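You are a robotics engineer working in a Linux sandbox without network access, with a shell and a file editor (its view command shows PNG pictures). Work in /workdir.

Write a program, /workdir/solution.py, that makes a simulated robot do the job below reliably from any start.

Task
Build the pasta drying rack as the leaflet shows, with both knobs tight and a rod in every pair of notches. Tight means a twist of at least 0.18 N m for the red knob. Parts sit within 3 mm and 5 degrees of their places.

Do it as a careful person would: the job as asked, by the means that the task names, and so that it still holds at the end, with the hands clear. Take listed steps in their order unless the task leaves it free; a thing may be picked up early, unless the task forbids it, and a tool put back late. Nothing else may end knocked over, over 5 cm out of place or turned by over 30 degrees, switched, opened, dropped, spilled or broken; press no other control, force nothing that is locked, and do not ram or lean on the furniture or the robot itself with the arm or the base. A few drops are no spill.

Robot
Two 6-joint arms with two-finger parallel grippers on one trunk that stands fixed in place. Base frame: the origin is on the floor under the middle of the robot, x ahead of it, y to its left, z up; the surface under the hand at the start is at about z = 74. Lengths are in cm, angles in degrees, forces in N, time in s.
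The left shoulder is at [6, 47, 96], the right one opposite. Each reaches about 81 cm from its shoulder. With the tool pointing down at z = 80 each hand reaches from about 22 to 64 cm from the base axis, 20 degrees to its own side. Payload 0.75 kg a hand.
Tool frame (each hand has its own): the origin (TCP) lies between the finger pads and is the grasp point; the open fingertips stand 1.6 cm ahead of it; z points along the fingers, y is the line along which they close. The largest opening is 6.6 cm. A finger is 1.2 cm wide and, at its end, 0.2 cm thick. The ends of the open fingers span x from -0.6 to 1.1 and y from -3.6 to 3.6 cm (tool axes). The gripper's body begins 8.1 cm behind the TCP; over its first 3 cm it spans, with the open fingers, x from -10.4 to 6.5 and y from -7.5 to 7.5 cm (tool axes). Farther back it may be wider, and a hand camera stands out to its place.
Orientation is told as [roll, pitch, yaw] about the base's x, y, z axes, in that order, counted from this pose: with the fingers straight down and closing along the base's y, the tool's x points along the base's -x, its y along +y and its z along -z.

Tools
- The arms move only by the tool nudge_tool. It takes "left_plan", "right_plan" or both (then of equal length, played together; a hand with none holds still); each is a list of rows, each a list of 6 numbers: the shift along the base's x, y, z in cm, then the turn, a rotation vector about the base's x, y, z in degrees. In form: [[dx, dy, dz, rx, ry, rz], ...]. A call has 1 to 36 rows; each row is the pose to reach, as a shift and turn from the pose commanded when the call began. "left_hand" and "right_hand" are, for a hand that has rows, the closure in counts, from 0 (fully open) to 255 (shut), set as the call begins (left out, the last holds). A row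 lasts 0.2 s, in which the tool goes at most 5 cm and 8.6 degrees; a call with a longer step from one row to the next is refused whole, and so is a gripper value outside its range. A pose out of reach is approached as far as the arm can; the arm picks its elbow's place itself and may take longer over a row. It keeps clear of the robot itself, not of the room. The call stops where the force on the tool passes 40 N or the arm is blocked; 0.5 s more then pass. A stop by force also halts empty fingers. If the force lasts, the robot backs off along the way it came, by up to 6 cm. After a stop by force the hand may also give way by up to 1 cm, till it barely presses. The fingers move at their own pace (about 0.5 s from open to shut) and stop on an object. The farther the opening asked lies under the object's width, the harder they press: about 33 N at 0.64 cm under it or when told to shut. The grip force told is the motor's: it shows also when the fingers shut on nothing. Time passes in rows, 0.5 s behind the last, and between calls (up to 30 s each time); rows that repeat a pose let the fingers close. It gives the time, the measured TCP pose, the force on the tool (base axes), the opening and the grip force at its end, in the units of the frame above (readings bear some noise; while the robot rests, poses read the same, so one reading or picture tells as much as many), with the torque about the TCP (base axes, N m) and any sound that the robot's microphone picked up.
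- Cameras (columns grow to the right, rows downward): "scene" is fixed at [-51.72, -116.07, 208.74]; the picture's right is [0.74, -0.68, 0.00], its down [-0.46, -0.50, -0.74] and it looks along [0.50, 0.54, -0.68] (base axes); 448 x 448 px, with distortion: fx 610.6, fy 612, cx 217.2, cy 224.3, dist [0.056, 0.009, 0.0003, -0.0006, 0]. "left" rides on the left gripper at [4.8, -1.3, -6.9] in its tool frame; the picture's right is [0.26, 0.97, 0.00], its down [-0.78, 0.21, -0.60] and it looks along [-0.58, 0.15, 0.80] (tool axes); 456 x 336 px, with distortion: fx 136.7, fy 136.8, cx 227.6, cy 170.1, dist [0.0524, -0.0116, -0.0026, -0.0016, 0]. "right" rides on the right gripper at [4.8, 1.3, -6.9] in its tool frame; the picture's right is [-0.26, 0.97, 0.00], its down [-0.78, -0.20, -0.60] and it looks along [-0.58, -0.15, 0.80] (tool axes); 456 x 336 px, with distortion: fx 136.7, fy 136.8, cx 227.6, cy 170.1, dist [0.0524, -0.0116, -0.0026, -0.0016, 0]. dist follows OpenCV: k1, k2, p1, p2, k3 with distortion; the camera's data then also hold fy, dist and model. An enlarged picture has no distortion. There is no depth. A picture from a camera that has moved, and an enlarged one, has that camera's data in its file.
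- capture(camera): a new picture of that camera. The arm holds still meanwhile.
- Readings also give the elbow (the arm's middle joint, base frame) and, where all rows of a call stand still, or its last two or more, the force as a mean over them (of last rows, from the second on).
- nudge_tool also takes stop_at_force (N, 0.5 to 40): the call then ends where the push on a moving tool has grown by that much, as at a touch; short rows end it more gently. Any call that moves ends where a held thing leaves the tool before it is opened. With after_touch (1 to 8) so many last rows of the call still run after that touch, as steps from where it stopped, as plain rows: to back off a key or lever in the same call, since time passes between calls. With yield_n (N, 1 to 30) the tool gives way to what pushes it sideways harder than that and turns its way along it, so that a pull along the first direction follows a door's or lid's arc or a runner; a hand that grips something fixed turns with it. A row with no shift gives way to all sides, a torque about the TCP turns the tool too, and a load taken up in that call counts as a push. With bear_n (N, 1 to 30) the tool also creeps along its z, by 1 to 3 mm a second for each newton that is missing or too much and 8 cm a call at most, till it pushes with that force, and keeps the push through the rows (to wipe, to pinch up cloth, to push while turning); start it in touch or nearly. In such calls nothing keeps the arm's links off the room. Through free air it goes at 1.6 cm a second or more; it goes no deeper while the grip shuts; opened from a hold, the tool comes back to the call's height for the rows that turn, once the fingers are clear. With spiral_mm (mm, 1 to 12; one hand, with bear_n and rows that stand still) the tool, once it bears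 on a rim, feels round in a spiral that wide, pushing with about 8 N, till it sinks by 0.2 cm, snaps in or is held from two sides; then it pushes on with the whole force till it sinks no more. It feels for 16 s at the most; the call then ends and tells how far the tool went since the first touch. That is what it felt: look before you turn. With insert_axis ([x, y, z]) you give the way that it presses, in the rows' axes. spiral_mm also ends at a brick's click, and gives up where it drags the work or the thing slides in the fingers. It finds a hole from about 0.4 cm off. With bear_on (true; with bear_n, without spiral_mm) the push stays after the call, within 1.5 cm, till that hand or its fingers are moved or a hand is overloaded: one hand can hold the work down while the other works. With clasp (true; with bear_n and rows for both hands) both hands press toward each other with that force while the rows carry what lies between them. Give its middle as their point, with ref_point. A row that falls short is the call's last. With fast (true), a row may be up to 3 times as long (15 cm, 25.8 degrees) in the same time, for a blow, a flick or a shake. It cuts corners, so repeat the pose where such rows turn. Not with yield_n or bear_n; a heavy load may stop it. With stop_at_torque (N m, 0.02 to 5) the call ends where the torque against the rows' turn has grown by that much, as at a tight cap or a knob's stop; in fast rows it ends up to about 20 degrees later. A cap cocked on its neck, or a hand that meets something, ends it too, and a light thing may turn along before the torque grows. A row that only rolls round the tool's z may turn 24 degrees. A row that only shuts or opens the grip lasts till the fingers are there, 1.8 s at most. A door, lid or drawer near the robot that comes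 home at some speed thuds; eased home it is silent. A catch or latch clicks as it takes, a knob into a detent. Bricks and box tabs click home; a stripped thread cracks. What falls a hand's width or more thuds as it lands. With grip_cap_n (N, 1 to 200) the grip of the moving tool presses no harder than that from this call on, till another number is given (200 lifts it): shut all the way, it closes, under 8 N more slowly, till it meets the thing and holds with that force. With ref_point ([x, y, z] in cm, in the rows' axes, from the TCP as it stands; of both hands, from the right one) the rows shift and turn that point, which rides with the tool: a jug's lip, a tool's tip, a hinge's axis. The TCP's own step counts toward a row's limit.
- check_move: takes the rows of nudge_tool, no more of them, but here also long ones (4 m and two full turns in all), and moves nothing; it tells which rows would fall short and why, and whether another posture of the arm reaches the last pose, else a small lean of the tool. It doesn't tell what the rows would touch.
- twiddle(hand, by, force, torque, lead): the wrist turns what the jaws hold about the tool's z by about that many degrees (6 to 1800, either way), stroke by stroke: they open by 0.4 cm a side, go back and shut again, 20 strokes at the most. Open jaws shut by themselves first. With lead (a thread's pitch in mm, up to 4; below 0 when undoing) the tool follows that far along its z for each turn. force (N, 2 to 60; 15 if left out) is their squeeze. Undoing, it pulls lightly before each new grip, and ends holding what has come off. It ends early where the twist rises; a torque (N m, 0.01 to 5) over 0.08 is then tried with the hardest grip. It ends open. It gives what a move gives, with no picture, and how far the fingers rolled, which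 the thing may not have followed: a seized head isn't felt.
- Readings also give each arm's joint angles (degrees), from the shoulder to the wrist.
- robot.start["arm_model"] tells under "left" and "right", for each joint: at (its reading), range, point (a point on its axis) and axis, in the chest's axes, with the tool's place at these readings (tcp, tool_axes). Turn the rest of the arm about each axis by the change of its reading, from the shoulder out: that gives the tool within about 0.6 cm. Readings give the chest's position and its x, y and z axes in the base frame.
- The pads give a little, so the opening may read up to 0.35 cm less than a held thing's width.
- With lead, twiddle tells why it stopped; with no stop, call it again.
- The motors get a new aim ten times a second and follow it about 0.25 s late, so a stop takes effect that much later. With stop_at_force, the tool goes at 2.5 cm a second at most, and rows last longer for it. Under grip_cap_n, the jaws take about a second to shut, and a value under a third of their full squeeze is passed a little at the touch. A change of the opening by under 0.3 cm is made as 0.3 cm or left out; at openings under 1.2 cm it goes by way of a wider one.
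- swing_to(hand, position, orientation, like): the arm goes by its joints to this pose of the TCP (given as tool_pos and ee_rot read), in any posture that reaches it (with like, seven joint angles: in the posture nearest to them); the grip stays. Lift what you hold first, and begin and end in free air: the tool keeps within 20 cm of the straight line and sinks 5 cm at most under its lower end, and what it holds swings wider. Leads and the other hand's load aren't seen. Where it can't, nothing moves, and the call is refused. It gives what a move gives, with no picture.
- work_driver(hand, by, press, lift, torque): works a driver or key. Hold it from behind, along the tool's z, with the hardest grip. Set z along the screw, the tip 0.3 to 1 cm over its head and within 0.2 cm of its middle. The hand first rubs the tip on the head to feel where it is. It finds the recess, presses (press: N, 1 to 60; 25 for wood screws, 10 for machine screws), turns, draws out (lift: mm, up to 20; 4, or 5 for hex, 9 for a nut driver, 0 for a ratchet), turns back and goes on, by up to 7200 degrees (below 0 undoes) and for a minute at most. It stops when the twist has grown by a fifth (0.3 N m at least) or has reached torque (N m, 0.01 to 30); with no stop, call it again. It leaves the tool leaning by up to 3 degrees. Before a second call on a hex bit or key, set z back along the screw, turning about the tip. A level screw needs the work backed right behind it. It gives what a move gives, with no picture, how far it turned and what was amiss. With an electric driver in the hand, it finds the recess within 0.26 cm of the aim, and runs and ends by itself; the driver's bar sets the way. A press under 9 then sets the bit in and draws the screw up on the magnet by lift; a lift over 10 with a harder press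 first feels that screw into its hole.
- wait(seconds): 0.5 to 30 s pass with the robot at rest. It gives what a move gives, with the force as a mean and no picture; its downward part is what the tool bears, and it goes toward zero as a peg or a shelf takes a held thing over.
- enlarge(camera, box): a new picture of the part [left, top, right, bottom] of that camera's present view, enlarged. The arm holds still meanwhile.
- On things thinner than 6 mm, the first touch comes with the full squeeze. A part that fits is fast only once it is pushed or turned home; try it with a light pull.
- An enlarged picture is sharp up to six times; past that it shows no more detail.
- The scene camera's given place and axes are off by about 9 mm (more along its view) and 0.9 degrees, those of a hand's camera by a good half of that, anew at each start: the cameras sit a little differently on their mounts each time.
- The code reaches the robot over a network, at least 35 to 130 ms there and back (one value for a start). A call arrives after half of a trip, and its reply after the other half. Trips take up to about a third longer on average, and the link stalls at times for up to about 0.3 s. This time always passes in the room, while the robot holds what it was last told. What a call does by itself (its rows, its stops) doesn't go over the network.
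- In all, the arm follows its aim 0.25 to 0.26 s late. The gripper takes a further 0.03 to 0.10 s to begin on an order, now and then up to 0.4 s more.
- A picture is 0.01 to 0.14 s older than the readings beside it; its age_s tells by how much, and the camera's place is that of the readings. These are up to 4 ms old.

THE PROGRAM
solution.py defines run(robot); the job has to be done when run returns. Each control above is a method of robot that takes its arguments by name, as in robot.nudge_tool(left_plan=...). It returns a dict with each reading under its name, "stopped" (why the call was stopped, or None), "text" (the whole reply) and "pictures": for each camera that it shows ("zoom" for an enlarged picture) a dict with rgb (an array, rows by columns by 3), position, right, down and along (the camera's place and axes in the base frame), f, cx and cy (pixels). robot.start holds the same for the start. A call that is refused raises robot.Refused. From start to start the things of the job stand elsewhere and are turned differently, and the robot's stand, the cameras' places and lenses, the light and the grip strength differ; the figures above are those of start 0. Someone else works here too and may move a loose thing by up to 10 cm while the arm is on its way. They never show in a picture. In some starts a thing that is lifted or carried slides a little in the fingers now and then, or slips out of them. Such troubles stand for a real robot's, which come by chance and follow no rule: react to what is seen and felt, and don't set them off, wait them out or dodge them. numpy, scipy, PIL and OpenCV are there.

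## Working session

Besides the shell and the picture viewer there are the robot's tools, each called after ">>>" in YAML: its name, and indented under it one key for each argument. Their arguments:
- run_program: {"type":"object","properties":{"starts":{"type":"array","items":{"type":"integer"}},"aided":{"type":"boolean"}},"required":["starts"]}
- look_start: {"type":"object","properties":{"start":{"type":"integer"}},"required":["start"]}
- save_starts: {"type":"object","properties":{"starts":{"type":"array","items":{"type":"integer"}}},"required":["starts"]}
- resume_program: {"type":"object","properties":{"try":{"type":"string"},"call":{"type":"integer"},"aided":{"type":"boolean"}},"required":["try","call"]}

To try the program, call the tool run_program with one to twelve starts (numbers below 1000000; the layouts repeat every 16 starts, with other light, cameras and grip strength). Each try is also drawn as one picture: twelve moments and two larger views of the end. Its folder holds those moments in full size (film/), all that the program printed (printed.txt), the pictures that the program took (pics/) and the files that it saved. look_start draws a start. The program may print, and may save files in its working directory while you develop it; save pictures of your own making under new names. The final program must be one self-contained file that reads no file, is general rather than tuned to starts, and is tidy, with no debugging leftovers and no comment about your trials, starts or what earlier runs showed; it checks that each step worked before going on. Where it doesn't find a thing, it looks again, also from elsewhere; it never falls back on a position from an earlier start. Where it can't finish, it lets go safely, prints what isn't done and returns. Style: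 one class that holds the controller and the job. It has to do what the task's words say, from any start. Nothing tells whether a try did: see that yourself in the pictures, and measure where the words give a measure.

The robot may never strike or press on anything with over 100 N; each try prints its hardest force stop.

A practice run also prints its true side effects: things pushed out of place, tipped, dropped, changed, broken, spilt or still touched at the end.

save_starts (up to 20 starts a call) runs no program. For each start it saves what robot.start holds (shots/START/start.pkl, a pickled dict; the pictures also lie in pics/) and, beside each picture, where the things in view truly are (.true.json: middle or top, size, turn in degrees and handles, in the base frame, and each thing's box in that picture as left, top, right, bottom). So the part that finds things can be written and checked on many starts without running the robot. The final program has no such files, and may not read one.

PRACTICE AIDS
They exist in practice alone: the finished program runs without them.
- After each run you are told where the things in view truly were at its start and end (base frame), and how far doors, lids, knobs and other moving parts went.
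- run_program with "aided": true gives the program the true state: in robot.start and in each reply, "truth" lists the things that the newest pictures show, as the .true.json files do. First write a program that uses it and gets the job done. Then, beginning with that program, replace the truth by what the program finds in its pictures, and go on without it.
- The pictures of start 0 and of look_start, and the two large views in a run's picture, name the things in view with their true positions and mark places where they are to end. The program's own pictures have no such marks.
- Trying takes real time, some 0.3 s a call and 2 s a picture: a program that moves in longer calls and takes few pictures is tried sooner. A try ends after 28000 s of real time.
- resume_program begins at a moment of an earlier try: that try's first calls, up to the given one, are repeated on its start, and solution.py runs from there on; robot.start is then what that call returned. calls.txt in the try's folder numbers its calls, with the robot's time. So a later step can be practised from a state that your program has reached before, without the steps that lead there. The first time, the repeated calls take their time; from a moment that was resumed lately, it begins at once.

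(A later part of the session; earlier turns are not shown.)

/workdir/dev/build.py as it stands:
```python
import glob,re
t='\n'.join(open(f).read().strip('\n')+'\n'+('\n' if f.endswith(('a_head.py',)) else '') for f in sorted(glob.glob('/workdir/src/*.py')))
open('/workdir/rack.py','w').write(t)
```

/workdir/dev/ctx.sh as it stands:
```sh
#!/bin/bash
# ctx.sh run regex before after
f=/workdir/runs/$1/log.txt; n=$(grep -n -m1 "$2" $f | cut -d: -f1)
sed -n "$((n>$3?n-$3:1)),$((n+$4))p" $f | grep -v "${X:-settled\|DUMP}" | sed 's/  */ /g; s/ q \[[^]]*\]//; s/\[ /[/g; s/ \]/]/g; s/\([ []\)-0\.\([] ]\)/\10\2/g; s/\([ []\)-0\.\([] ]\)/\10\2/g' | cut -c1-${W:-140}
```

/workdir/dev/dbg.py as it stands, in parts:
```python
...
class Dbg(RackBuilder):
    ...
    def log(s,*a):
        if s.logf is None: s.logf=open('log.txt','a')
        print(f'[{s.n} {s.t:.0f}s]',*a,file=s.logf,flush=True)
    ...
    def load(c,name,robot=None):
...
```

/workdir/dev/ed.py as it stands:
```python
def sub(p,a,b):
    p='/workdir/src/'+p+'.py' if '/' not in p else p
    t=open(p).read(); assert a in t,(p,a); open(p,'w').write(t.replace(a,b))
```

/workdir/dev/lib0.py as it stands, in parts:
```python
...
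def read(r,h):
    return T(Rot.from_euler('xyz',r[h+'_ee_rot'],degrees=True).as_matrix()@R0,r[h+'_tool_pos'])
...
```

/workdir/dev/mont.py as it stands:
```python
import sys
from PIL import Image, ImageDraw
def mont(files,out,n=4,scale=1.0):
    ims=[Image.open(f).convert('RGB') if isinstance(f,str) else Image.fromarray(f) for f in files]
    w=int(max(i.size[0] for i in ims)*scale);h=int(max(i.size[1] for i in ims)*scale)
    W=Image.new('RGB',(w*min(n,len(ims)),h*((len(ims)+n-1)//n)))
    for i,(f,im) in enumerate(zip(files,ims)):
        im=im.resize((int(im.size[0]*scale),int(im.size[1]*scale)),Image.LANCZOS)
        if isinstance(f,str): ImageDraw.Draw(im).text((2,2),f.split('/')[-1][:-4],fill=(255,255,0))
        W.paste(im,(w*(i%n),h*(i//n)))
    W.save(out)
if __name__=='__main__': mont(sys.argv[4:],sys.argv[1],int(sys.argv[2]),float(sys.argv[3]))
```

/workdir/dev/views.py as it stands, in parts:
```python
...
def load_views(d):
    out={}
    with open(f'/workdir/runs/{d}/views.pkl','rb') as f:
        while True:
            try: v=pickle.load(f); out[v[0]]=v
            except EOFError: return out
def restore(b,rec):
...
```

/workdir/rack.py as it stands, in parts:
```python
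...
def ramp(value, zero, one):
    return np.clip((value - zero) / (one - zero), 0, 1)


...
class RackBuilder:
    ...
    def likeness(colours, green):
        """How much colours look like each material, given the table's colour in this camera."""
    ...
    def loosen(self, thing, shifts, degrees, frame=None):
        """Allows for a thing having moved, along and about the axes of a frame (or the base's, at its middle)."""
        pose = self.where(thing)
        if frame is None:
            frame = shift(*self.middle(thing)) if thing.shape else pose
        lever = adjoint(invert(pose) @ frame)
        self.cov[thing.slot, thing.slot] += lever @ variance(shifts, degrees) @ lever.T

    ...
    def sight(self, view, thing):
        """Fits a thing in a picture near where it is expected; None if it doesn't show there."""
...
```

```bash
cd /workdir; cat src/g_plan.py src/h_survey.py
```

```text
    # ------------------------------------------------------------------ keeping clear, and paths

    @staticmethod
    def hand_spheres(arm, opening):
        """Rows of x, y, z and radius that cover the gripper, in the tool's frame."""
        fingers = [(1.25, (0.05, 0.55), 0.1, 0.25), (0.5, (-0.2, 0.65), 0.28, 0.38), (-0.6, (-0.45, 0.7), 0.58, 0.55),
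                   (-2.0, (-0.8, 0.7), 1.0, 0.85), (-3.7, (-1.3, 0.9), 1.4, 1.2), (-5.7, (-2.0, 1.6), 1.6, 1.6)]
        side = 1.5 if arm.name == "right" else -1.5
        return np.array([(x, s * (opening / 2 + y), z, r) for z, xs, y, r in fingers for x in xs for s in (-1, 1)]
                        + [(x, y, -9.8, 1.8) for x in (-1.8, 0.8) for y in (-6.1, -3.1, 0, 3.1, 6.1)]
                        + [(5.5, side, -8.6, 1.5), (3.3, side, -9.0, 1.2), (-8.2, 0, -11.5, 3.4), (-5, 0, -12.5, 2.6),
                           (-0.7, 0, -12.5, 3.8), (0, 0, -16.5, 3.8), (0, 0, -20, 4.0)])

    def body(self, arm, joints, opening, loaded=True):
        """Centres and radii of spheres that cover an arm, and what it holds, at many joint sets."""
        spheres = self.hand_spheres(arm, opening)
        if loaded and arm.load:
            low, high, rounding = HULLS[arm.load.kind]
            radius = rounding + np.min(np.subtract(high, low)) * 0.65 + 0.2
            axes = [np.linspace(a, b, 2 + int((b - a) / 2.4)) if b - a > 3 else [(a + b) / 2] for a, b in zip(low, high)]
            points = carry(arm.load.pose, np.stack(np.meshgrid(*axes), -1).reshape(-1, 3))
            spheres = np.vstack([spheres, np.c_[points, np.full(len(points), radius)]])
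        links = self.links(arm.name, joints)
        along = np.arange(5, 31, 5.0)[:, None]
        points = [carry(links[6], spheres[:, :3]), carry(links[3], along * (-1, 0, 0)), carry(links[1], along[2:] * (0, 0, 1))]
        return np.concatenate(points, -2), np.r_[spheres[:, 3], np.full(10, 4.2)]

    @staticmethod
    def lookup(layer, points):
        """Values of a table map under points."""
        rows = np.clip((points[..., 0] - MAP_X[0, 0]) / CELL + 0.5, 0, layer.shape[0] - 1).astype(int)
        columns = np.clip((points[..., 1] - MAP_Y[0, 0]) / CELL + 0.5, 0, layer.shape[1] - 1).astype(int)
        return layer[rows, columns]

    @staticmethod
    def to_hull(kind, pose, points):
        low, high, rounding = HULLS[kind]
        points = (points - pose[:3, 3]) @ pose[:3, :3]
        return np.linalg.norm(points - np.clip(points, low, high), axis=-1) - rounding

    def obstacles(self, *ignore):
        """Kinds and poses of the parts that lie or stand somewhere."""
        return [(part.kind, self.where(part)) for part in self.parts
                if not part.lost and part not in ignore and part.parent not in self.arms]

    @staticmethod
    def walled(obstacles):
        """The obstacles, with walls in place of the fitted bearers: a hand is hard to get out from under them."""
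        return obstacles + [(kind, shift(z=z) @ pose) for kind, pose in obstacles
                            if kind == "bearer" and pose[2, 3] > TABLE_Z + 15 for z in (-10, -5, 6)]

    def room(self, points, obstacles):
        """Distance of points from the table, the robot's platform and all that stands on the table."""
        x, height = points[..., 0], points[..., 2] - TABLE_Z
        free = np.minimum(height, np.hypot((x - PLATFORM_X).clip(0), (points[..., 2] - PLATFORM_Z).clip(0)) - PLATFORM_MARGIN)
        free = np.minimum(free, np.hypot(self.lookup(self.to_rest, points), np.maximum(height - 1.7, 0)))
        free = np.minimum(free, np.hypot(self.lookup(self.to_leaflet, points), np.maximum(height - 32, 0)))
        for kind, pose in obstacles:
            near = height < pose[2, 3] - TABLE_Z + 12 + 19 * abs(pose[2, 2]) * (kind in ("upright", "rod"))
            free[near] = np.minimum(free[near], self.to_hull(kind, pose, points[near]))
        return free

    def clearance(self, arm, joints, opening, obstacles, loaded=True, other_arm=True):
        """Free distance round each sphere of an arm at many joint sets, with the spheres' radii."""
        points, radii = self.body(arm, joints, opening, loaded)
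        free = self.room(points, obstacles)
        column = np.linalg.norm(points[..., :-10, :] - SHOULDER[arm.name] + (0, 0, 4), axis=-1) - 11
        free[..., :-10] = np.minimum(free[..., :-10], column)
        if other_arm:
            other = self.other(arm)
            low, high = points.min((0, 1)) - 10, points.max((0, 1)) + 10
            for centre, radius in zip(*self.body(other, other.joints + other.bias, other.opening)):
                if (centre > low).all() and (centre < high).all():
                    free = np.minimum(free, np.linalg.norm(points - centre, axis=-1) - radius)
        return free - radii, radii

    def other(self, arm):
        return self.left if arm is self.right else self.right

    def postures(self, arm, stages):
        """Joints for the first of some arrays of tool poses, and what it costs to reach them all; inf if out of reach."""
        choices = []
        for roll in (0, np.pi):
            joints = [self.inverse(arm.name, stages[0], roll)]
            joints += [self.inverse(arm.name, poses, joints[0][..., 3]) for poses in stages[1:]]
            joints = np.array(joints)
            room = np.minimum(joints - JOINT_LIMITS[0], JOINT_LIMITS[1] - joints).min(-1)
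            bend = joints[..., 2] - ELBOW_BEND
            cost = (4 * np.exp(-8 * room.clip(0)) + 30 * np.exp(-7 * bend.clip(0)) + 0.4 * np.abs(joints[..., 3])
                    + 3 * np.exp(-(joints[..., 4] / 0.3) ** 2) + 3 * np.abs(joints - joints[0])[..., 3])
            choices.append((joints, np.where((room > 0.05) & (bend > 0.3), cost, np.inf).max(0)))
        (joints, cost), (flipped, flipped_cost) = choices
        return np.where((cost <= flipped_cost)[:, None], joints, flipped), np.minimum(cost, flipped_cost)

    def rate(self, arm, stages, opening, obstacles, loaded=False, slack=0.0):
        """Like `postures`, with a cost for passing near things, and inf for overlapping them by more than `slack`."""
        joints, cost = self.postures(arm, stages)
        opening = np.broadcast_to(opening, cost.shape)
        for width in np.unique(opening):
            for stage in joints[:2]:
                index = np.flatnonzero(np.isfinite(cost) & (opening == width))
                if len(index):
                    free, radii = self.clearance(arm, stage[index], width, obstacles, loaded, False)
                    cost[index] += np.where((free / radii).min(1) > -slack, np.exp(-4 * free.clip(0) / (radii + 0.2)).sum(1), np.inf)
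        return joints, cost

    @staticmethod
    def segment(start, end):
        """Joint sets from one to another. The forearm doesn't roll while the wrist is straight, as poses can't tell it."""
        joints = np.linspace(start, end, 3 + int(np.linalg.norm((end - start) * JOINT_LEVERS) / 2.2))
        share = np.r_[0, np.cumsum(ramp(np.abs(joints[1:, 4] + joints[:-1, 4]), 0.4, 1.0) + 1e-3)]
        joints[:, 3] = start[3] + (end[3] - start[3]) * share / share[-1]
        return joints[1:]

    def route(self, arm, goal, opening):
        """Joint waypoints to a goal that keep well clear of everything, or None."""
        start, obstacles = arm.joints + arm.bias, self.obstacles()

        def free(joints):
            return self.clearance(arm, joints, opening, obstacles)[0].min(1)

        def apart(a, b):
            return np.linalg.norm((a - b) * JOINT_LEVERS, axis=-1)

        ends = free(np.array([start, goal]))

        def needed(joints):
            near_ends = np.minimum(ends[0] + 0.06 * margin * apart(joints, start), ends[1] + 0.06 * margin * apart(joints, goal))
            return np.minimum(near_ends - 0.5, margin)

        def passable(a, b):
            joints = self.segment(a, b)
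            return (free(joints) > needed(joints)).all()

        def exits(joints):
            x, y, z, back = self.random.normal((0, 0, 6, 6), (5, 5, 6, 4), (30, 4)).T
            return self.inverse(arm.name, shift(x, y, z) @ self.forward(arm.name, joints) @ shift(z=-back), joints[3])

        def straightened(way):
            if len(way) == 1:
                return way[1:]
            far = next((i for i in range(len(way) - 1, 1, -1) if passable(way[0], way[i])), 1)
            return np.vstack([self.segment(way[0], way[far]), straightened(way[far:])])

        for scatter, margin in ((0.1, 3), (0.25, 2.5), (0.45, 2), (0.25, 1.2)):
            if passable(start, goal):
                return self.segment(start, goal)
            nodes = start + self.random.uniform(-0.3, 1.3, (240, 1)).clip(0, 1) * (goal - start)
            nodes[:, 1:3] += self.random.uniform(0, 1, (240, 1)) * (TUCKED - nodes[:, 1:3])
            nodes += scatter * self.random.normal(0, 1, (240, 6))
            nodes = np.vstack([nodes, exits(start), exits(goal)]).clip(*JOINT_LIMITS * 0.97)
            nodes = np.vstack([start, goal, nodes[(free(nodes) > needed(nodes) + 0.5) & (nodes[:, 2] > 0.5) & (np.abs(nodes[:, 4]) > 0.4)]])
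            lengths, checked = (apart(nodes[:, None], nodes) + 4) ** 1.6, set()
            for _ in range(120):
                before = shortest_path(lengths, indices=1, return_predecessors=True)[1]
                if before[0] < 0:
                    break
                path = [0]
                while path[-1] != 1:
                    path.append(before[path[-1]])
                for a, b in zip(path, path[1:]):
                    if (a, b) not in checked and not passable(nodes[a], nodes[b]):
                        lengths[a, b] = lengths[b, a] = 0
                        break
                    checked.add((a, b))
                else:
                    return straightened(nodes[path])
        return None

    def travel(self, arm, goal, opening=None):
        """Takes the arm to true joint angles round all obstacles, setting the fingers on the way."""
        options = {} if opening is None else {f"{arm.name}_hand": self.counts(opening)}
        for _ in range(4):
            path = self.route(arm, goal, max(arm.opening, opening or 0))
            if path is None:
                self.raise_by(arm, np.clip(84 - self.where(arm)[2, 3], 0, 3))
            elif self.drive(arm, path, **options) and np.abs(arm.joints + arm.bias - goal).max() < 0.5:
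                return
        raise RuntimeError(f"the {arm.name} arm found no way")

    def go(self, arm, pose, opening=None):
        """Takes the tool to a pose, or to one above it if there is no room."""
        joints, cost = self.postures(arm, [shift(z=np.arange(0, 16, 3)) @ pose])
        free = self.clearance(arm, joints[0], MAX_OPENING, self.obstacles(), other_arm=False)[0].min(1)
        self.travel(arm, joints[0, np.argmax(np.minimum(free, 3.5) - 99 * np.isinf(cost))], opening)

    def withdraw(self, arm):
        """Takes an arm out to its own side."""
        pose = upright_tool(33, 0.9 * SHOULDER[arm.name][1] - 8 * (arm is self.right), 104)
        if np.linalg.norm(gap(self.where(arm), pose)) > 2:
            self.go(arm, pose)

    # ------------------------------------------------------------------ finding the parts

    def top_view(self, views):
        """The table from above: how much each cell looks like each material, and which cells were seen."""
        cells = np.stack([MAP_X, MAP_Y, np.full_like(MAP_X, TABLE_Z + 1.3)], -1)
        layers, total = np.zeros(MAP_X.shape + (7,), np.float32), np.full(MAP_X.shape, 1e-9, np.float32)
        for view in views:
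            raised = [t for t in self.things if t.shape and (t.kind == "arm" or self.middle(t)[2] > TABLE_Z + 8)]
            rows, columns = np.mgrid[:view.size[1]:4, :view.size[0]:4]
            depth = self.cast(self.scene(view, raised), self.rays(view, np.c_[columns.ravel(), rows.ravel()]))[0]
            clear = cv2.erode((depth > 500).reshape(rows.shape).astype(np.float32), np.ones((5, 5)), borderValue=0)
            camera = self.where(view.arm.camera, view)
            pixels = self.project(view, carry(invert(camera), cells)).astype(np.float32)
            sight = cells - camera[:3, 3]
            weight = cv2.remap(clear, pixels / 4, None, cv2.INTER_LINEAR) * (sight[..., 2] ** 2 / (sight ** 2).sum(-1)) ** 6
            seen = weight > 1e-5
            colours = cv2.remap(view.image, pixels, None, cv2.INTER_LINEAR)[seen]
            layers[seen] += weight[seen, None] * self.likeness(colours, view.green)
            total[seen] += weight[seen]
        return layers / total[..., None]

    @staticmethod
    def distances(mask):
        """How far each map cell lies from a mask."""
        return cv2.distanceTransform((~mask).astype(np.uint8), cv2.DIST_L2, 5) * CELL

    def grown(self, mask, distance):
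        """A map mask grown by a distance, or shrunk by a negative one."""
        return self.distances(~mask) > -distance if distance < 0 else self.distances(mask) <= distance

    def covered(self, parts, margin):
        """The map cells that lie under parts."""
        return self.under([(part.kind, self.where(part)) for part in parts], margin)

    def under(self, hulls, margin):
        mask = np.zeros(MAP_X.shape, bool)
        for kind, pose in hulls:
            middle = carry(pose, np.mean(HULLS[kind][:2], 0)[None])[0]
            cells = np.stack([MAP_X, MAP_Y, np.full_like(MAP_X, middle[2])], -1)
            near = np.hypot(MAP_X - middle[0], MAP_Y - middle[1]) < 17 + margin
            mask[near] |= self.to_hull(kind, pose, cells[near]) <= margin
        return mask

    def map_table(self, layers):
        """Maps the table top and the leaflet that stands on it."""
        green = self.grown(self.grown(layers[..., GREEN] > 0.6, -1), 1)
        labels, sizes = cv2.connectedComponentsWithStats(self.grown(green, 1.5).astype(np.uint8))[1:3]
        outline = cv2.convexHull(cv2.findNonZero((green & (labels == 1 + sizes[1:, 4].argmax())).astype(np.uint8)))
        table = cv2.fillConvexPoly(np.zeros(MAP_X.shape, np.uint8), outline, 1).astype(bool)
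        foreign = cv2.blur(layers[..., GREEN], (9, 9)) < 0.3
        leaflet = self.grown(self.grown(foreign & (MAP_X > 45) & self.grown(table, 3), -8), 9.5)
        self.table, self.to_leaflet = table & ~leaflet, self.distances(leaflet)

    def map_rest(self, layers):
        """Maps the walnut rest that the rods lie on."""
        found = [part for part in self.parts if not part.lost and part.parent not in self.arms]
        known = self.covered([part for part in found if part.kind != "rod"], 1.5)
        near = self.covered([part for part in found if part.kind == "rod" and not part.seat], 7) | (self.to_rest < 1)
        rest = (layers[..., WALNUT] > 0.5) & self.grown(self.table, -2) & near & ~known
        self.to_rest = self.distances(self.grown(self.grown(rest, 1.2), -1.2))

    @staticmethod
    def spots(layer, half_length, half_width):
        """Yields the poses at which a rectangle stands out in a map layer, best first."""
        size = int((half_length + 2.5) / CELL)
        x, y = np.mgrid[-size:size + 1, -size:size + 1] * CELL
        angles = np.radians(np.arange(0, 180, 2.5 if half_width < 1 else 5 if half_length > half_width else 180))
        scores = []
        for angle in angles:
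            edge = np.maximum(np.abs(x * np.cos(angle) + y * np.sin(angle)) - half_length,
                              np.abs(y * np.cos(angle) - x * np.sin(angle)) - half_width)
            inside, ring = ramp(edge, 0.15, -0.15), ramp(edge, 0.15, 0.5) * ramp(edge, 1.6, 1.3)
            scores.append(cv2.filter2D(layer, -1, inside / inside.sum() - 0.8 * ring / ring.sum(), borderType=cv2.BORDER_CONSTANT))
        angle, score = angles[np.argmax(scores, 0)], np.max(scores, 0)
        while score.max() > 0.22:
            cell = np.unravel_index(score.argmax(), score.shape)
            pose = shift(MAP_X[cell], MAP_Y[cell], TABLE_Z) @ turn("z", angle[cell])
            yield pose
            along, across = np.abs(np.stack([MAP_X - MAP_X[cell], MAP_Y - MAP_Y[cell]], -1) @ pose[:2, :2]).transpose(2, 0, 1)
            score[(along < half_length + 2) & (across < half_width + 1.2)] = 0

    def recognise(self, part, poses, views, shifts, degrees, parent=None):
        """Takes the one of several poses that fits the pictures best. Tells whether any fits."""
        ratings = []
        for pose in poses:
            self.put(part, parent, pose, shifts, degrees)
            ratings.append(self.rating(part, views))
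        self.put(part, parent, poses[int(np.argmax(ratings))], shifts, degrees)
        return max(ratings) > 0.33 and any([self.measure(view, part) for view in self.best_views(part, views)])

    def rating(self, part, views):
        """How well a part fits pictures near where it is thought to be, from 0 to about 0.7."""
        fits = [fit for fit in (self.sight(view, part) for view in self.best_views(part, views)) if fit]
        return sum((0.6 * fit.quality + 0.4 * fit.weakest) * fit.count for fit in fits) / (10 + sum(fit.count for fit in fits))

    def best_views(self, part, views):
        """The three pictures that show a part best."""
        point = self.middle(part)

        def badness(view):
            camera = self.where(view.arm.camera, view)
            pixel = self.project(view, carry(invert(camera), point[None]))[0]
            outside = (np.abs(pixel / view.size - (0.5, 0.35)) - (0.35, 0.25)).clip(0).sum()
            return np.linalg.norm(point - camera[:3, 3]) + 100 * outside
        return sorted(views, key=badness)[:3]

    def identify(self, part, spot, views):
        """Finds out how a part lies at a spot of the table, or leaves it lost as it was."""
        pose, ways = part.pose, LYING[part.kind][3] + TUMBLED.get(part.kind, []) * part.fallen
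        if part.kind == "rod" or part.fallen:
            spread = (0.7, 0.7, 0.6), (2, 2, 10) if part.kind == "knob" else 2
        else:
            spread = (1.0, 1.0, 0.01), (0.03, 0.03, 3)
        if not self.recognise(part, [spot @ way for way in ways], views, *spread):
            part.pose, part.lost = pose, True
        part.spot = spot

    def detect(self, kind, views, layers):
        """Looks for the lost parts of a kind in the top view."""
        material, half_length, half_width, _ = LYING[kind]
        missing = [part for part in self.parts if part.lost and part.kind == kind]
        if not missing:
            return
        others = [part for part in self.parts if not part.lost and self.middle(part)[2] < TABLE_Z + 8]
        layer = layers[..., material] * self.grown(self.table, -1)
        layer *= ~self.covered([part for part in others if LYING[part.kind][0] == material], 0.5)
        if kind == "bearer":
            layer *= (self.to_rest > 1) * ~self.covered([part for part in others if part.kind == "rod"], 0.5)
        for spot in islice(self.spots(layer, half_length, half_width), len(missing) + 3):
            self.identify(missing[0], spot, views)
            missing = [part for part in missing if part.lost]
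            if not missing:
                break

    def look_over(self, point, distance, yaw=0, arms=None):
        """A picture of the surroundings of a point, from a free place above it."""
        yaws, lean, back = np.mgrid[-90:91:30, 0:61:15, 0:13:4].reshape(3, -1)
        for arm in arms or self.arms:
            heading = np.degrees(np.arctan2(*(point - SHOULDER[arm.name])[1::-1]))
            poses = upright_tool(*point, heading + yaws, lean) @ shift(-3, 0, -distance - back)
            joints, cost = self.rate(arm, [poses, poses @ shift(z=3)], MAX_OPENING, self.obstacles(), True)
            if np.isfinite(cost).any():
                self.withdraw(self.other(arm))
                best = np.argmin(cost + lean / 20 + back / 4 + np.abs(yaws - yaw) / 45)
                self.travel(arm, joints[0, best], None if arm.load else MAX_OPENING)
                return self.photograph(arm)
        raise RuntimeError("no hand can look there")

    def survey(self, offset=0.0):
        """Pictures of the whole table, each arm over its own half."""
        views = []
        for arm, ys in ((self.left, (12, 40)), (self.right, (-58, -33, -9))):
            stops = [(x, y) for i, y in enumerate(ys) for x in ((29, 44), (44, 29))[i % 2]]
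            for x, y in stops if arm is self.left else stops[::-1]:
                self.go(arm, upright_tool(x - offset, y + offset, 104, lean=x - 31), None if arm.load else MAX_OPENING)
                views.append(self.photograph(arm))
                if not arm.load:
                    self.measure(views[-1], arm)
        return views

    def find_base(self, views):
        """Finds the base anew, with whatever stands on it, since a move along its edges hardly shows nearby."""
        base, layers = self.base, self.top_view(views)
        layer = (layers[..., PINE] + layers[..., STEEL] * self.seats[0].done) * self.grown(self.table, -1)
        spots = [spot @ spin("z", 180 * (spot[:2, 0] @ base.pose[:2, 0] < 0))
                 for spot in islice(self.spots(layer, *LYING["base"][1:3]), 2)]
        pose = base.pose
        if not self.recognise(base, [pose, *spots], views, (1.0, 1.0, 0.01), (0.03, 0.03, 3)):
            base.pose, base.lost = pose, True
            raise RuntimeError("the base is not in sight")

    def take_stock(self, views):
        """Checks the loose parts against the pictures of a survey, and finds those that are lost."""
        if self.table is None:
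            self.map_table(self.top_view(views))
            self.find_base(views)
            for view in views:
                self.measure(view, self.base)
            self.map_table(self.top_view(views))
        for part in self.parts[1:]:
            if not part.lost and not part.seat and part.parent not in self.arms:
                self.loosen(part, (0.1, 0.1, 0.002), (0.03, 0.03, 0.5))
                part.lost = self.rating(part, views) < 0.5
        layers = self.top_view(views)
        for kind in ("upright", "rod", "tray", "knob", "bearer"):
            self.detect(kind, views, layers)
        self.map_rest(self.top_view(views))
```

```bash
cd /workdir; ls runs | tail; grep -n "SETBACK\|PLAYFAIL\|stopped\|REPLY" runs/035_start34/log.txt | cut -c1-220 | head -50; python3 dev/mont.py /tmp/m.png 2 1 runs/035_start34/v115.jpg runs/035_start34/v116.jpg runs/035_start34/v153.jpg runs/035_start34/v154.jpg
```

```text
031_start19
032_start19
033_start19
034_start19
035_start28
035_start29
035_start30
035_start31
035_start32
035_start34
224:[108 117s] SETBACK RuntimeError('tray 1 is not where it was') ['assemble', 'fill', 'fetch', 'pick', 'close_on', 'mislay']
581:[310 374s] REPLY nudge_tool ['stopped in row 12 (right hand): the torque grew by the amount asked; the commanded pose is now the measured one']
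582:[311 375s] PLAYFAIL from [  11.55   27.34   64.76    1.83   86.6  -160.  ] at [ 11.57  28.34  65.27   1.82  86.6  -37.89] to [ 11.55  27.34  64.76   1.83  86.6  160.  ]
717:[392 505s] REPLY nudge_tool ['stopped in row 10 (right hand): the torque grew by the amount asked; the commanded pose is now the measured one']
718:[393 506s] PLAYFAIL from [ -16.22   16.91   81.74    2.08   80.16 -160.  ] at [-16.22  17.79  82.31   2.02  80.11 -67.1 ] to [-16.22  16.91  81.74   2.08  80.16 160.  ]
761:[416 533s] REPLY nudge_tool ['stopped in row 2 (left hand): the force on the tool passed its limit at 60 N (the readings are from after the stop); the commanded pose is now the measured one']
762:[417 534s] PLAYFAIL from [-38.98  32.2  109.24  -0.6   39.06 -38.33] at [-39.15  30.99 109.02  -0.53  40.11 -39.41] to [-38.98  33.65 109.4   -0.36  37.86 -37.83]
766:[419 536s] SETBACK RuntimeError('rod 4 could not be gripped') ['assemble', 'fill', 'fetch', 'pick', 'close_on', 'mislay']
911:[489 623s] SETBACK RuntimeError('rod 1 is not where it was') ['assemble', 'fill', 'fetch', 'pick', 'close_on', 'mislay']
1001:[522 669s] REPLY nudge_tool ['stopped in row 2 (left hand): the force on the tool passed its limit at 53 N (the readings are from after the stop); the commanded pose is now the measured one']
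1002:[523 670s] PLAYFAIL from [-31.13  27.9  117.51  -0.26  35.28 -31.35] at [-31.21  26.89 117.48  -0.31  36.21 -30.62] to [-31.25  28.93 117.9   -0.93  33.92 -31.2 ]
1113:[595 756s] SETBACK RuntimeError('rod 3 is not where it was') ['assemble', 'fill', 'fetch', 'pick', 'close_on', 'mislay']
1421:[758 961s] SETBACK RuntimeError('rod 8 is out of reach') ['assemble', 'fill', 'fetch', 'best_pick', 'mislay']
1515:[784 995s] SETBACK RuntimeError('rod 8 is out of reach') ['assemble', 'fill', 'fetch', 'best_pick', 'mislay']
1610:[810 1033s] SETBACK RuntimeError('rod 8 is out of reach') ['assemble', 'fill', 'fetch', 'best_pick', 'mislay']
1703:[836 1070s] SETBACK RuntimeError('rod 8 is out of reach') ['assemble', 'fill', 'fetch', 'best_pick', 'mislay']
1796:[862 1107s] SETBACK RuntimeError('rod 8 is out of reach') ['assemble', 'fill', 'fetch', 'best_pick', 'mislay']
```

View /tmp/m.png

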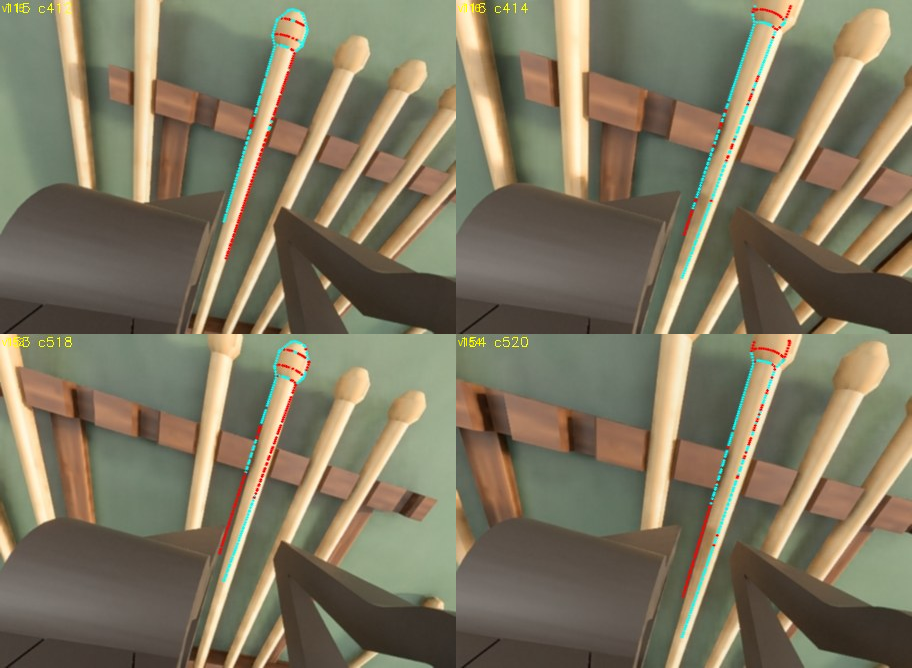

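```bash
cd /workdir; cat dev/views.py; W=170 dev/ctx.sh 035_start34 "could not be gripped" 22 0; W=170 dev/ctx.sh 035_start34 "at 53 N" 16 6
```

```text
from dbg import *
def load_views(d):
    out={}
    with open(f'/workdir/runs/{d}/views.pkl','rb') as f:
        while True:
            try: v=pickle.load(f); out[v[0]]=v
            except EOFError: return out
def restore(b,rec):
    id,arm,image,green,focal,centre,joints,cov,states=rec
    by={t.name:t for t in b.things}
    for t,(pose,parent,lost,bias,opening) in zip(b.things,states):
        t.pose=pose; t.parent=by.get(parent); t.lost=lost
        if t.kind=='arm': t.bias=bias; t.opening=opening; t.shape=b.finger_shape(opening); t.joints=joints[t.name]
    for a in b.arms: a.load=next((p for p in b.parts if p.parent is a),None)
    b.cov=cov.astype(float)
    v=SimpleNamespace(arm=by[arm],image=image.astype(np.float32),green=green,focal=focal,centre=centre,joints=joints,size=np.array(image.shape[1::-1]),id=id,canvas=np.clip(255*(image/255)**0.8,0,255).astype(np.uint8))
    return v
def rectify(b,v,frame,xr,zr,ppc=100,step=0.5):
    X,Z=np.meshgrid(np.arange(*xr,1/ppc),np.arange(zr[1],zr[0],-1/ppc))
    P=np.stack([X,0*X,Z],-1)
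    px=b.project(v,carry(invert(b.where(v.arm.camera,v))@frame,P)).astype(np.float32)
    im=cv2.remap(v.canvas,px,None,cv2.INTER_CUBIC)
    for x in np.arange(np.ceil(xr[0]/step)*step,xr[1],step):
        c=int((x-xr[0])*ppc); im[::4,c]=(0,255,255); cv2.putText(im,f'{x:g}',(c+1,10),0,0.33,(255,255,0))
    for z in np.arange(np.ceil(zr[0]/step)*step,zr[1],step):
        r=min(int((zr[1]-z)*ppc),len(im)-1); im[r,::4]=(0,255,255); cv2.putText(im,f'{z:g}',(0,r-1),0,0.33,(255,255,0))
    return im[...,::-1]
[409 521s] v 114 tray 1 OK q=0.84/0.50 n=149 d [-0.05 0.02 -0.03 0.16 0.08 0.09]
[409 521s] v 114 upright 2 OK q=0.85/0.50 n=11 d [0.01 -0.08 0. 0.4 0.07 0.77]
[409 521s] v 114 bearer 2 OK q=0.78/0.50 n=39 d [-0.04 0.07 -0.02 -0.22 -0.26 -1.64]
[409 521s] v 114 bearer 1 OK q=0.81/0.52 n=83 d [0.03 0.02 -0.02 -0.23 0.09 2.95]
[409 521s] v 114 knob 2 OK q=0.84/0.50 n=58 d [-0.01 0.01 -0.03 0.04 -0.01 0.]
[409 521s] FILLED knob 2 0.06 [-0.01 0.01 -0.05 0.07 -0.74 -19.78]
[409 521s] FILL rod
[410 527s] drive right 22 6.2s at [33.06 -50.28 104.27] miss [-0.06 -0.02 -0.27 0.18 0.6 -0.34] F [5.1, -0.9, 1.8] o 3.98
[410 527s] GRASP left rod 4 19
[411 529s] drive left 20 2.1s at [37.26 21.86 82.25] miss [-0.15 -0.05 -0.22 0.31 0.34 0.11] F [-5.1, 4.8, 0.8] o 2.6
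[412 529s] v 115 rod 4 OK q=0.52/0.32 n=198 d [0.11 -0.11 0.13 -0.19 -0.26 0.02]
[413 531s] drive left 3 1.5s at [37.35 21.7 78.52] miss [-0.14 0.24 0.06 0.13 0.24 -0.16] F [1.4, -1.2, 2.8] o 2.6
[414 531s] v 116 rod 4 OK q=0.61/0.44 n=218 d [-3.27 -0.37 -0.8 -0.93 0.7 0.02]
[415 532s] drive left 3 1.6s at [37. 21.83 75.6] miss [-0.13 0.22 -1.07 0.33 0.27 -0.51] F [-5.5, 3.2, 35.0] o 2.72
[416 533s] REPLY nudge_tool ['stopped in row 2 (left hand): the force on the tool passed its limit at 60 N (the readings are from after the stop); the commanded pose is n
[417 534s] PLAYFAIL from [-38.98 32.2 109.24 -0.6 39.06 -38.33] at [-39.15 30.99 109.02 -0.53 40.11 -39.41] to [-38.98 33.65 109.4 -0.36 37.86 -37.83]
[417 534s] drive left 1 1.7s FAILED at [36.97 21.87 75.62] miss [-0.1 0.18 -1.09 0.23 0.32 -0.57] F [-0.9, 1.4, -0.1] o 2.6
[419 536s] drive left 4 1.2s at [36.92 22.12 80.49] miss [-0.02 -0.08 0.05 0.07 0.14 -0.03] F [-0.4, 0.1, -4.2] o 2.6
[419 536s] SETBACK RuntimeError('rod 4 could not be gripped') ['assemble', 'fill', 'fetch', 'pick', 'close_on', 'mislay']
[515 657s] rod 4 [40.75 -44.74 95.13] 76.1 on bearer 2
[515 657s] rod 5 [54.78 45.55 74.6] 171.6 on None
[515 657s] rod 6 [44.08 34.64 75.47] 0.3 on None
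[515 657s] rod 7 [44.22 15.33 75.3] 1.0 on None
[515 657s] rod 8 [39.29 11.49 74.4] -0.0 on None
[515 657s] FILL rod
[516 663s] drive right 22 6.3s at [32.94 -50.36 104.13] miss [0.06 0.06 -0.13 0.07 0.21 -0.1] F [5.5, -0.9, 2.9] o 6.6
[516 663s] GRASP left rod 2 19
[517 665s] drive left 17 1.9s at [37.28 28.19 82.31] miss [-0.09 0.03 -0.25 0.07 0.13 0.06] F [1.0, 0.1, 2.4] o 2.57
[518 665s] v 153 rod 2 OK q=0.43/0.37 n=197 d [-0.04 0.42 -0.09 -2.47 -0.12 0.06]
[519 666s] drive left 3 1.5s at [37.08 27.94 78.5] miss [0.01 0.2 0.12 0.45 0.06 -0.17] F [1.1, -1.4, 3.3] o 2.57
[520 666s] v 154 rod 2 OK q=0.54/0.25 n=236 d [-3.19 -0.97 -0.8 1.6 0.59 0.04]
[521 668s] drive left 3 1.4s at [36.93 28.5 75.45] miss [-0.2 0.05 -0.76 -0.17 0.16 0.47] F [-7.0, 3.1, 25.8] o 2.51
[522 669s] REPLY nudge_tool ['stopped in row 2 (left hand): the force on the tool passed its limit at 53 N (the readings are from after the stop); the commanded pose is n
[523 670s] PLAYFAIL from [-31.13 27.9 117.51 -0.26 35.28 -31.35] at [-31.21 26.89 117.48 -0.31 36.21 -30.62] to [-31.25 28.93 117.9 -0.93 33.92 -31.2]
[523 670s] drive left 1 1.8s FAILED at [36.9 28.52 75.46] miss [-0.17 0.03 -0.77 -0.09 0.31 0.48] F [-1.0, 0.9, 1.0] o 2.55
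[524 671s] gripped 0.61
[525 672s] drive left 5 1.4s at [36.81 28.62 81.39] miss [0.09 -0.11 0.08 -0.19 -0.1 -0.09] F [-0.5, 0.3, -5.6] o 0.6
[526 672s] v 155 rod 2 OK q=0.80/0.25 n=77 d [0.25 -0.2 -0.02 -0.38 1.67 6.04]
```

```bash
cd /workdir/dev; cat > /tmp/e.py <<'E'
from views import *
V=load_views('035_start34'); b=Dbg.load('/workdir/runs/035_start34/stock.pkl')
tiles=[]
for i in (115,116,154):
    v=restore(b,V[i]); print(i,v.green,v.image.shape)
    L=b.likeness(v.image,v.green)
    tiles.append(np.hstack([v.image[...,::-1].astype(np.uint8),(np.dstack([L[...,WALNUT],L[...,GREEN],L[...,PINE]])*255).astype(np.uint8)]))
    if i==116:
        for x in range(225,275,2):
            c=v.image[215,x]+4; u=np.log(c[0]/c[1])-v.green[0]-0.27; vv=np.log(c[2]/c[1])-v.green[1]-0.15
            print(x,v.image[215,x].round(),round(u,2),round(vv,2),round(np.log(c.mean()/v.green[2]),2),L[215,x].round(2))
cv2.imwrite('/tmp/m.png',np.vstack(tiles))
E
PYTHONPATH=.:$PYTHONPATH python3 /tmp/e.py
```

```text
115 [ -0.13  -0.23 105.66] (334, 456, 3)
116 [-0.12 -0.21 90.7 ] (334, 456, 3)
225 [65. 78. 61.] -0.32 -0.17 -0.23 [0. 0. 0. 0. 0. 1. 1.]
227 [63. 76. 60.] -0.33 -0.16 -0.25 [0. 0. 0. 0. 0. 1. 1.]
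229 [60. 72. 56.] -0.32 -0.17 -0.31 [0. 0. 0. 0. 0. 1. 1.]
231 [57. 68. 53.] -0.32 -0.17 -0.36 [0. 0. 0. 0. 0. 1. 1.]
233 [55. 65. 51.] -0.31 -0.16 -0.4 [0. 0. 0. 0. 0. 1. 1.]
235 [71. 66. 46.] -0.08 -0.27 -0.33 [0.   0.   0.   0.   0.   1.   0.21]
237 [137. 108.  72.] 0.08 -0.32 0.19 [1. 0. 0. 0. 0. 1. 0.]
239 [146. 109.  67.] 0.13 -0.4 0.2 [1. 0. 0. 0. 0. 1. 0.]
241 [150. 113.  70.] 0.12 -0.39 0.24 [1. 0. 0. 0. 0. 1. 0.]
243 [152. 114.  71.] 0.13 -0.39 0.25 [1. 0. 0. 0. 0. 1. 0.]
245 [158. 117.  71.] 0.14 -0.41 0.27 [1. 0. 0. 0. 0. 1. 0.]
247 [189. 140.  84.] 0.14 -0.43 0.45 [1. 0. 0. 0. 0. 1. 0.]
249 [228. 173. 111.] 0.12 -0.37 0.66 [1. 0. 0. 0. 0. 1. 0.]
251 [252. 206. 146.] 0.05 -0.27 0.82 [1. 0. 0. 0. 0. 1. 0.]
253 [255. 229. 175.] -0.04 -0.2 0.9 [0.   0.   0.   0.01 0.   1.   0.  ]
255 [246. 214. 158.] -0.01 -0.23 0.84 [0.33 0.   0.   0.   0.   1.   0.  ]
257 [132. 104.  64.] 0.08 -0.4 0.14 [1. 0. 0. 0. 0. 1. 0.]
259 [73. 64. 44.] -0.03 -0.28 -0.34 [0.17 0.   0.   0.   0.   1.   0.  ]
261 [68. 66. 50.] -0.12 -0.2 -0.33 [0.   0.   0.   0.03 0.   1.   0.62]
263 [68. 68. 52.] -0.15 -0.19 -0.31 [0.   0.   0.   0.02 0.   1.   0.9 ]
265 [66. 68. 51.] -0.18 -0.21 -0.32 [0. 0. 0. 0. 0. 1. 1.]
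267 [65. 68. 50.] -0.19 -0.22 -0.33 [0. 0. 0. 0. 0. 1. 1.]
269 [65. 67. 50.] -0.18 -0.21 -0.34 [0. 0. 0. 0. 0. 1. 1.]
271 [60. 63. 46.] -0.2 -0.23 -0.41 [0. 0. 0. 0. 0. 1. 1.]
273 [58. 61. 44.] -0.2 -0.24 -0.44 [0. 0. 0. 0. 0. 1. 1.]
154 [-0.11 -0.22 93.4 ] (334, 456, 3)
```

View /tmp/m.png

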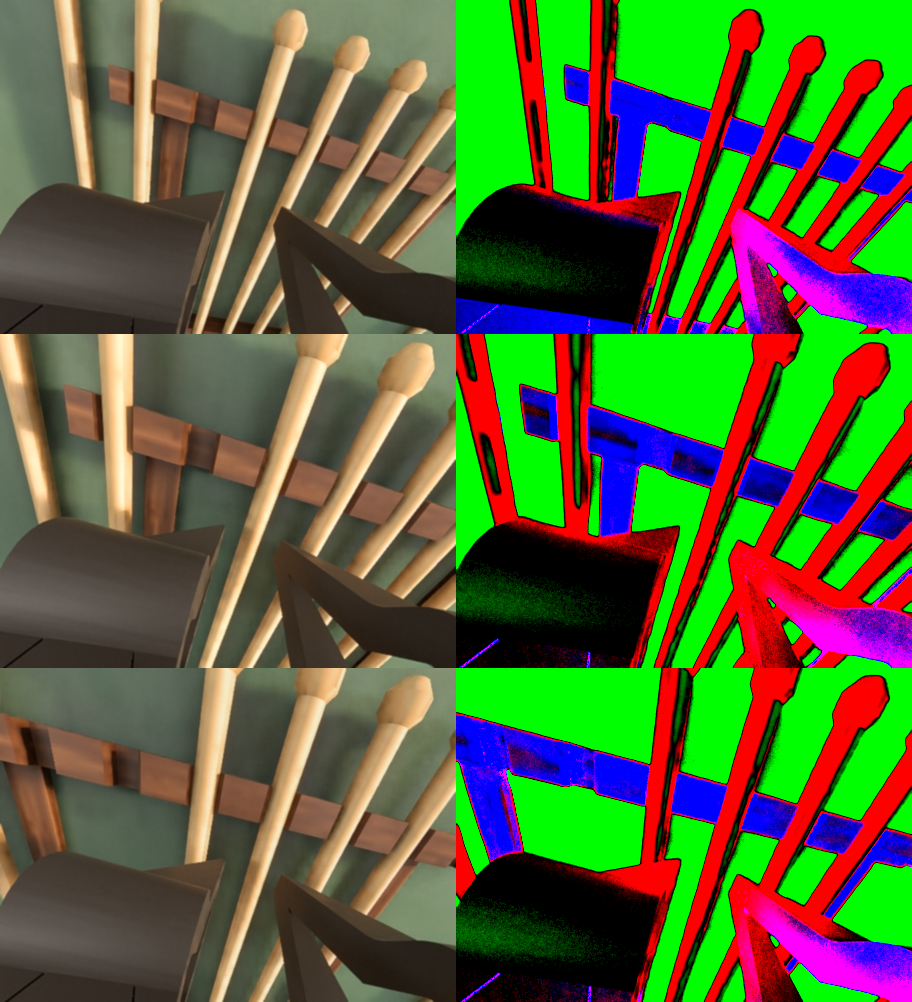

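```bash
cd /workdir/dev; cat qs.py; cat ins.py; cat mock.py | head -60; cat ed.py; ls ../runs
```

```text
import re,glob,sys,numpy as np,collections
D=collections.defaultdict(list)
for f in sorted(sum([glob.glob(f'/workdir/runs/{p}/log.txt') for p in sys.argv[1:]],[])):
    on=False
    for l in open(f):
        if 'DUMP' in l: on=True
        m=re.search(r'v (\d+) (\w+) (\d )?(OK|BAD) q=([\d.]+)/([\d.]+) n=(\d+)',l)
        if m and on: D[m[2]].append((float(m[5]),float(m[6]),int(m[7]),f.split('/')[3][-7:],int(m[1])))
for k,v in D.items():
    a=np.array([x[:2] for x in v]); print(k,len(v),'q',np.percentile(a[:,0],[1,5,25,50]).round(2),'w',np.percentile(a[:,1],[1,5,25,50]).round(2))
    print('   ',' '.join(f'{x[3][5:]}:{x[4]}={x[0]}/{x[1]}/{x[2]}' for x in v if x[0]<0.6 or x[1]<0.25)[:1500])
from views import *
import re,glob
kind=sys.argv[1]
for d in sorted(sum([glob.glob(f'/workdir/runs/{p}') for p in sys.argv[2:]],[])):
    d=d.split('/')[-1]
    if not os.path.exists(f'/workdir/runs/{d}/stock.pkl'): continue
    L=open(f'/workdir/runs/{d}/log.txt').read().split('\n'); V=None; cur=None
    for i,l in enumerate(L):
        if 'FILL ' in l: cur=l.split()[-1]
        if 'LOWERED' in l and cur==kind:
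            j=max(k for k in range(i) if re.search(r'  v \d+ '+kind,L[k]) and 'base' in L[k+1]+L[k+2] or re.search(r'  v \d+ '+kind,L[k]) and kind!='upright'); vid=int(re.search(r'v (\d+)',L[j])[1])
            if V is None: V=load_views(d); b=Dbg.load(f'/workdir/runs/{d}/stock.pkl')
            restore(b,V[vid]); p=b.right.load; R=p.pose[:3,:3]
            y=R[1]  # tool y in part axes
            yaw=(np.degrees(np.arctan2(y[1],y[0]))+45)%90-45; lean=np.degrees(np.arcsin(y[2]))
            s=max(k for k in range(i) if 'settled' in L[k] and k>j and k<i-1) if any('settled' in x for x in L[j:i-1]) else j
            ms=[np.array(re.search(r'miss \[([^]]*)\]',x)[1].split(),float)[2] for x in L[s:i] if 'drive' in x]
            mid=carry(p.pose,np.array([[0,0,3.7]]))[0]
            print(d[-7:],vid,'True ' if 'True' in l else 'False',f'yaw {yaw:5.1f} lean {lean:5.1f} at',mid,'dz',np.array(ms),l.split('radial')[-1] if 'radial' in l else '')
from dbg import *
class Mock(Dbg):
    grip=0; rows=0
    def call(s,tool,**k): s.n+=1; return {'stopped':'x','text':''}
    def play(s,arm,aims,**o):
        s.n+=1; s.t+=0.5+0.2*len(aims); s.last={a.name+'_wrist_force':0 for a in s.arms}
        c=o.get(arm.name+'_hand')
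        if c is not None: arm.opening=s.grip if c==255 else 6.6*(1-c/255)
        q=aims[-1]-arm.lag-arm.trim
        for _ in range(3): j=q-s.sag(arm,q if _==0 else j)
        arm.twist=0
        if c is not None: arm.gripping=c==255
        if c is None or len(aims)>1: arm.joints=j
        arm.aim=aims[-1]; return True
    def close_on(s,arm,part,index): s.grip=s.grasps[part.kind].width[index]; super().close_on(arm,part,index)
    def photograph(s,arm,points=None): s.npic+=1; s.n+=1
    def measure(s,v,t): return True
    def follow(s,v,m): return [True]*len(m)
    def start_thread(s,seat): s.line_up(seat); return True
    def tighten(s,seat): s.roll(s.right,160,23); seat.part.pose=seat.part.pose@shift(z=-0.5)
    def dump(s,*a,**k): pass
if __name__=='__main__':
    Dbg.__init__(Mock.__new__(Mock),SimpleNamespace(start=pickle.load(open('/workdir/shots/0/start.pkl','rb'))))
    for d in sys.argv[1:]:
        os.chdir('/workdir/runs/'+d); b=Mock.load('stock.pkl'); b.logf=open('mock.txt','w'); t=time.time(); b.t=0
        try:
            b.assemble()
            r='ok'
        except Exception: r=traceback.format_exc()[-400:]
        L=open('mock.txt').read()
        print(d,r,f'cpu {time.time()-t:.0f}s sim {b.t:.0f}s calls {b.n} pics {b.npic} grasps',L.count('GRASP'),'lays',L.count('LAY'),'slides',L.count('SLIDE'),flush=True)
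def sub(p,a,b):
    p='/workdir/src/'+p+'.py' if '/' not in p else p
    t=open(p).read(); assert a in t,(p,a); open(p,'w').write(t.replace(a,b))
002_start1
003_start2
004_start0
005_start0
005_start4
005_start5
006_start0
007_start2
008_start0
009_start0
009_start1
009_start2
009_start3
009_start4
009_start5
009_start6
009_start7
010_start0
010_start2
010_start5
010_start6
011_start0
011_start3
011_start4
012_start4
012_start5
013_start12
013_start15
013_start8
013_start9
014_start15
015_start15
016_start15
017_start15
018_start15
019_start15
020_start15
021_start15
022_start15
023_start15
024_start15
025_start15
026_start0
027_start16
027_start17
027_start18
027_start19
027_start20
027_start21
027_start22
027_start23
027_start24
027_start25
027_start26
027_start27
031_start19
032_start19
033_start19
034_start19
035_start28
035_start29
035_start30
035_start31
035_start32
035_start34
```

```bash
cd /workdir/dev; cp ../rack.py /tmp/rack_old.py; python3 - <<'E'
from ed import sub
sub('c_vision','''        u = np.log(colours[..., 0] / colours[..., 1]) - green[0] - 0.27
''','''        u = np.log(colours[..., 0] / colours[..., 1]) - green[0] - 0.27 + 0.15 * ramp(colours[..., 0], 225, 258)  # red clips first
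''')
E
python3 build.py
cat > reg.py <<'E'
# reg.py runs...: fit quality of the present code against /tmp/rack_old.py on stored views
from views import *
import re,glob,collections,importlib.util
sp=importlib.util.spec_from_file_location('old','/tmp/rack_old.py'); old=importlib.util.module_from_spec(sp); sp.loader.exec_module(old)
rng=np.random.default_rng(0); ALL=collections.defaultdict(list)
for d in sorted(sum([glob.glob(f'/workdir/runs/{p}') for p in sys.argv[1:]],[])):
    d=d.split('/')[-1]; V=load_views(d); b=Dbg.load(f'/workdir/runs/{d}/stock.pkl'); by={p.name:p for p in b.parts}
    L=open(f'/workdir/runs/{d}/log.txt').read().split('DUMP stock.pkl')[1]
    I=collections.defaultdict(list)
    for m in re.finditer(r'v (\d+) (\w+ \d) (OK|BAD) q=([\d.]+)/([\d.]+) n=(\d+) d \[([^]]*)\]',L):
        if int(m[6])>25 and np.abs(np.array(m[7].split(),float)[:3]).max()<4: I[m[2].split()[0]].append((int(m[1]),m[2]))
    out=[]
    for k,items in sorted(I.items()):
        r=[]
        for j in rng.permutation(len(items))[:24 if k=='rod' else 8]:
            vid,name=items[j]
            if vid not in V: continue
            v=restore(b,V[vid]); p=by[name]
            if p.lost: continue
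            b.loosen(p,0.1,0.5); q=[]
            for cls in (old.RackBuilder,RackBuilder):
                b.likeness=cls.likeness; f=b.sight(v,p); q.append(f.quality if f else np.nan)
            r.append(q)
        r=np.array(r); ALL[k]+=list(r); out.append(f'{k} {np.nanmean(r[:,0]):.2f}>{np.nanmean(r[:,1]):.2f}')
    print(d[-7:],*out,flush=True)
for k,r in ALL.items(): print(k,np.nanpercentile(r,[2,10,50],0).T.round(2).tolist())
E
time python3 reg.py '035*' 027_start2*
```

```text
start20 base 0.79>0.79 bearer 0.82>0.82 knob 0.75>0.75 tray 0.80>0.80 upright 0.84>0.84
start21 base 0.78>0.78 bearer 0.70>0.70 knob 0.72>0.72 tray 0.71>0.72 upright 0.85>0.85
start22 base 0.85>0.85 bearer 0.83>0.83 knob 0.74>0.74 rod 0.85>0.85 tray 0.74>0.74 upright 0.86>0.86
start23 base 0.80>0.80 bearer 0.85>0.85 knob 0.70>0.70 tray 0.73>0.73 upright 0.85>0.85
start24 base 0.82>0.82 bearer 0.73>0.73 knob 0.77>0.77 tray 0.74>0.74 upright 0.85>0.85
start25 base 0.81>0.81 bearer 0.81>0.81 knob 0.81>0.81 rod 0.84>0.84 tray 0.78>0.78 upright 0.81>0.81
start26 base 0.81>0.81 bearer 0.79>0.79 knob 0.75>0.75 tray 0.80>0.80 upright 0.84>0.84
start27 base 0.76>0.76 bearer 0.77>0.77 knob 0.54>0.54 rod 0.81>0.81 tray 0.74>0.74 upright 0.81>0.81
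start28 base 0.79>0.79 bearer 0.77>0.77 knob 0.70>0.70 rod 0.83>0.83 tray 0.67>0.67 upright 0.84>0.84
start29 base 0.81>0.81 bearer 0.81>0.80 knob 0.75>0.75 rod 0.85>0.85 tray 0.73>0.73 upright 0.82>0.82
start30 base 0.84>0.84 bearer 0.83>0.83 knob nan>nan tray 0.75>0.75 upright 0.82>0.82
start31 base 0.83>0.83 bearer 0.72>0.72 knob 0.76>0.76 rod 0.84>0.85 tray 0.80>0.80 upright 0.86>0.86
start32 base 0.69>0.69 bearer 0.79>0.78 knob 0.65>0.65 rod 0.84>0.84 tray 0.63>0.63 upright 0.83>0.83
start34 base 0.77>0.77 bearer 0.82>0.82 knob 0.72>0.72 rod 0.82>0.83 tray 0.79>0.79 upright 0.84>0.84
base [[0.63, 0.71, 0.82], [0.63, 0.71, 0.82]]
bearer [[0.37, 0.64, 0.83], [0.37, 0.64, 0.83]]
knob [[0.6, 0.65, 0.73], [0.6, 0.65, 0.73]]
tray [[0.43, 0.58, 0.79], [0.43, 0.59, 0.79]]
upright [[0.73, 0.78, 0.85], [0.73, 0.78, 0.85]]
rod [[0.71, 0.79, 0.85], [0.76, 0.8, 0.84]]/workdir/dev/reg.py:24: RuntimeWarning: Mean of empty slice
  r=np.array(r); ALL[k]+=list(r); out.append(f'{k} {np.nanmean(r[:,0]):.2f}>{np.nanmean(r[:,1]):.2f}')

real	1m17.048s
user	1m15.582s
sys	0m1.215s
```

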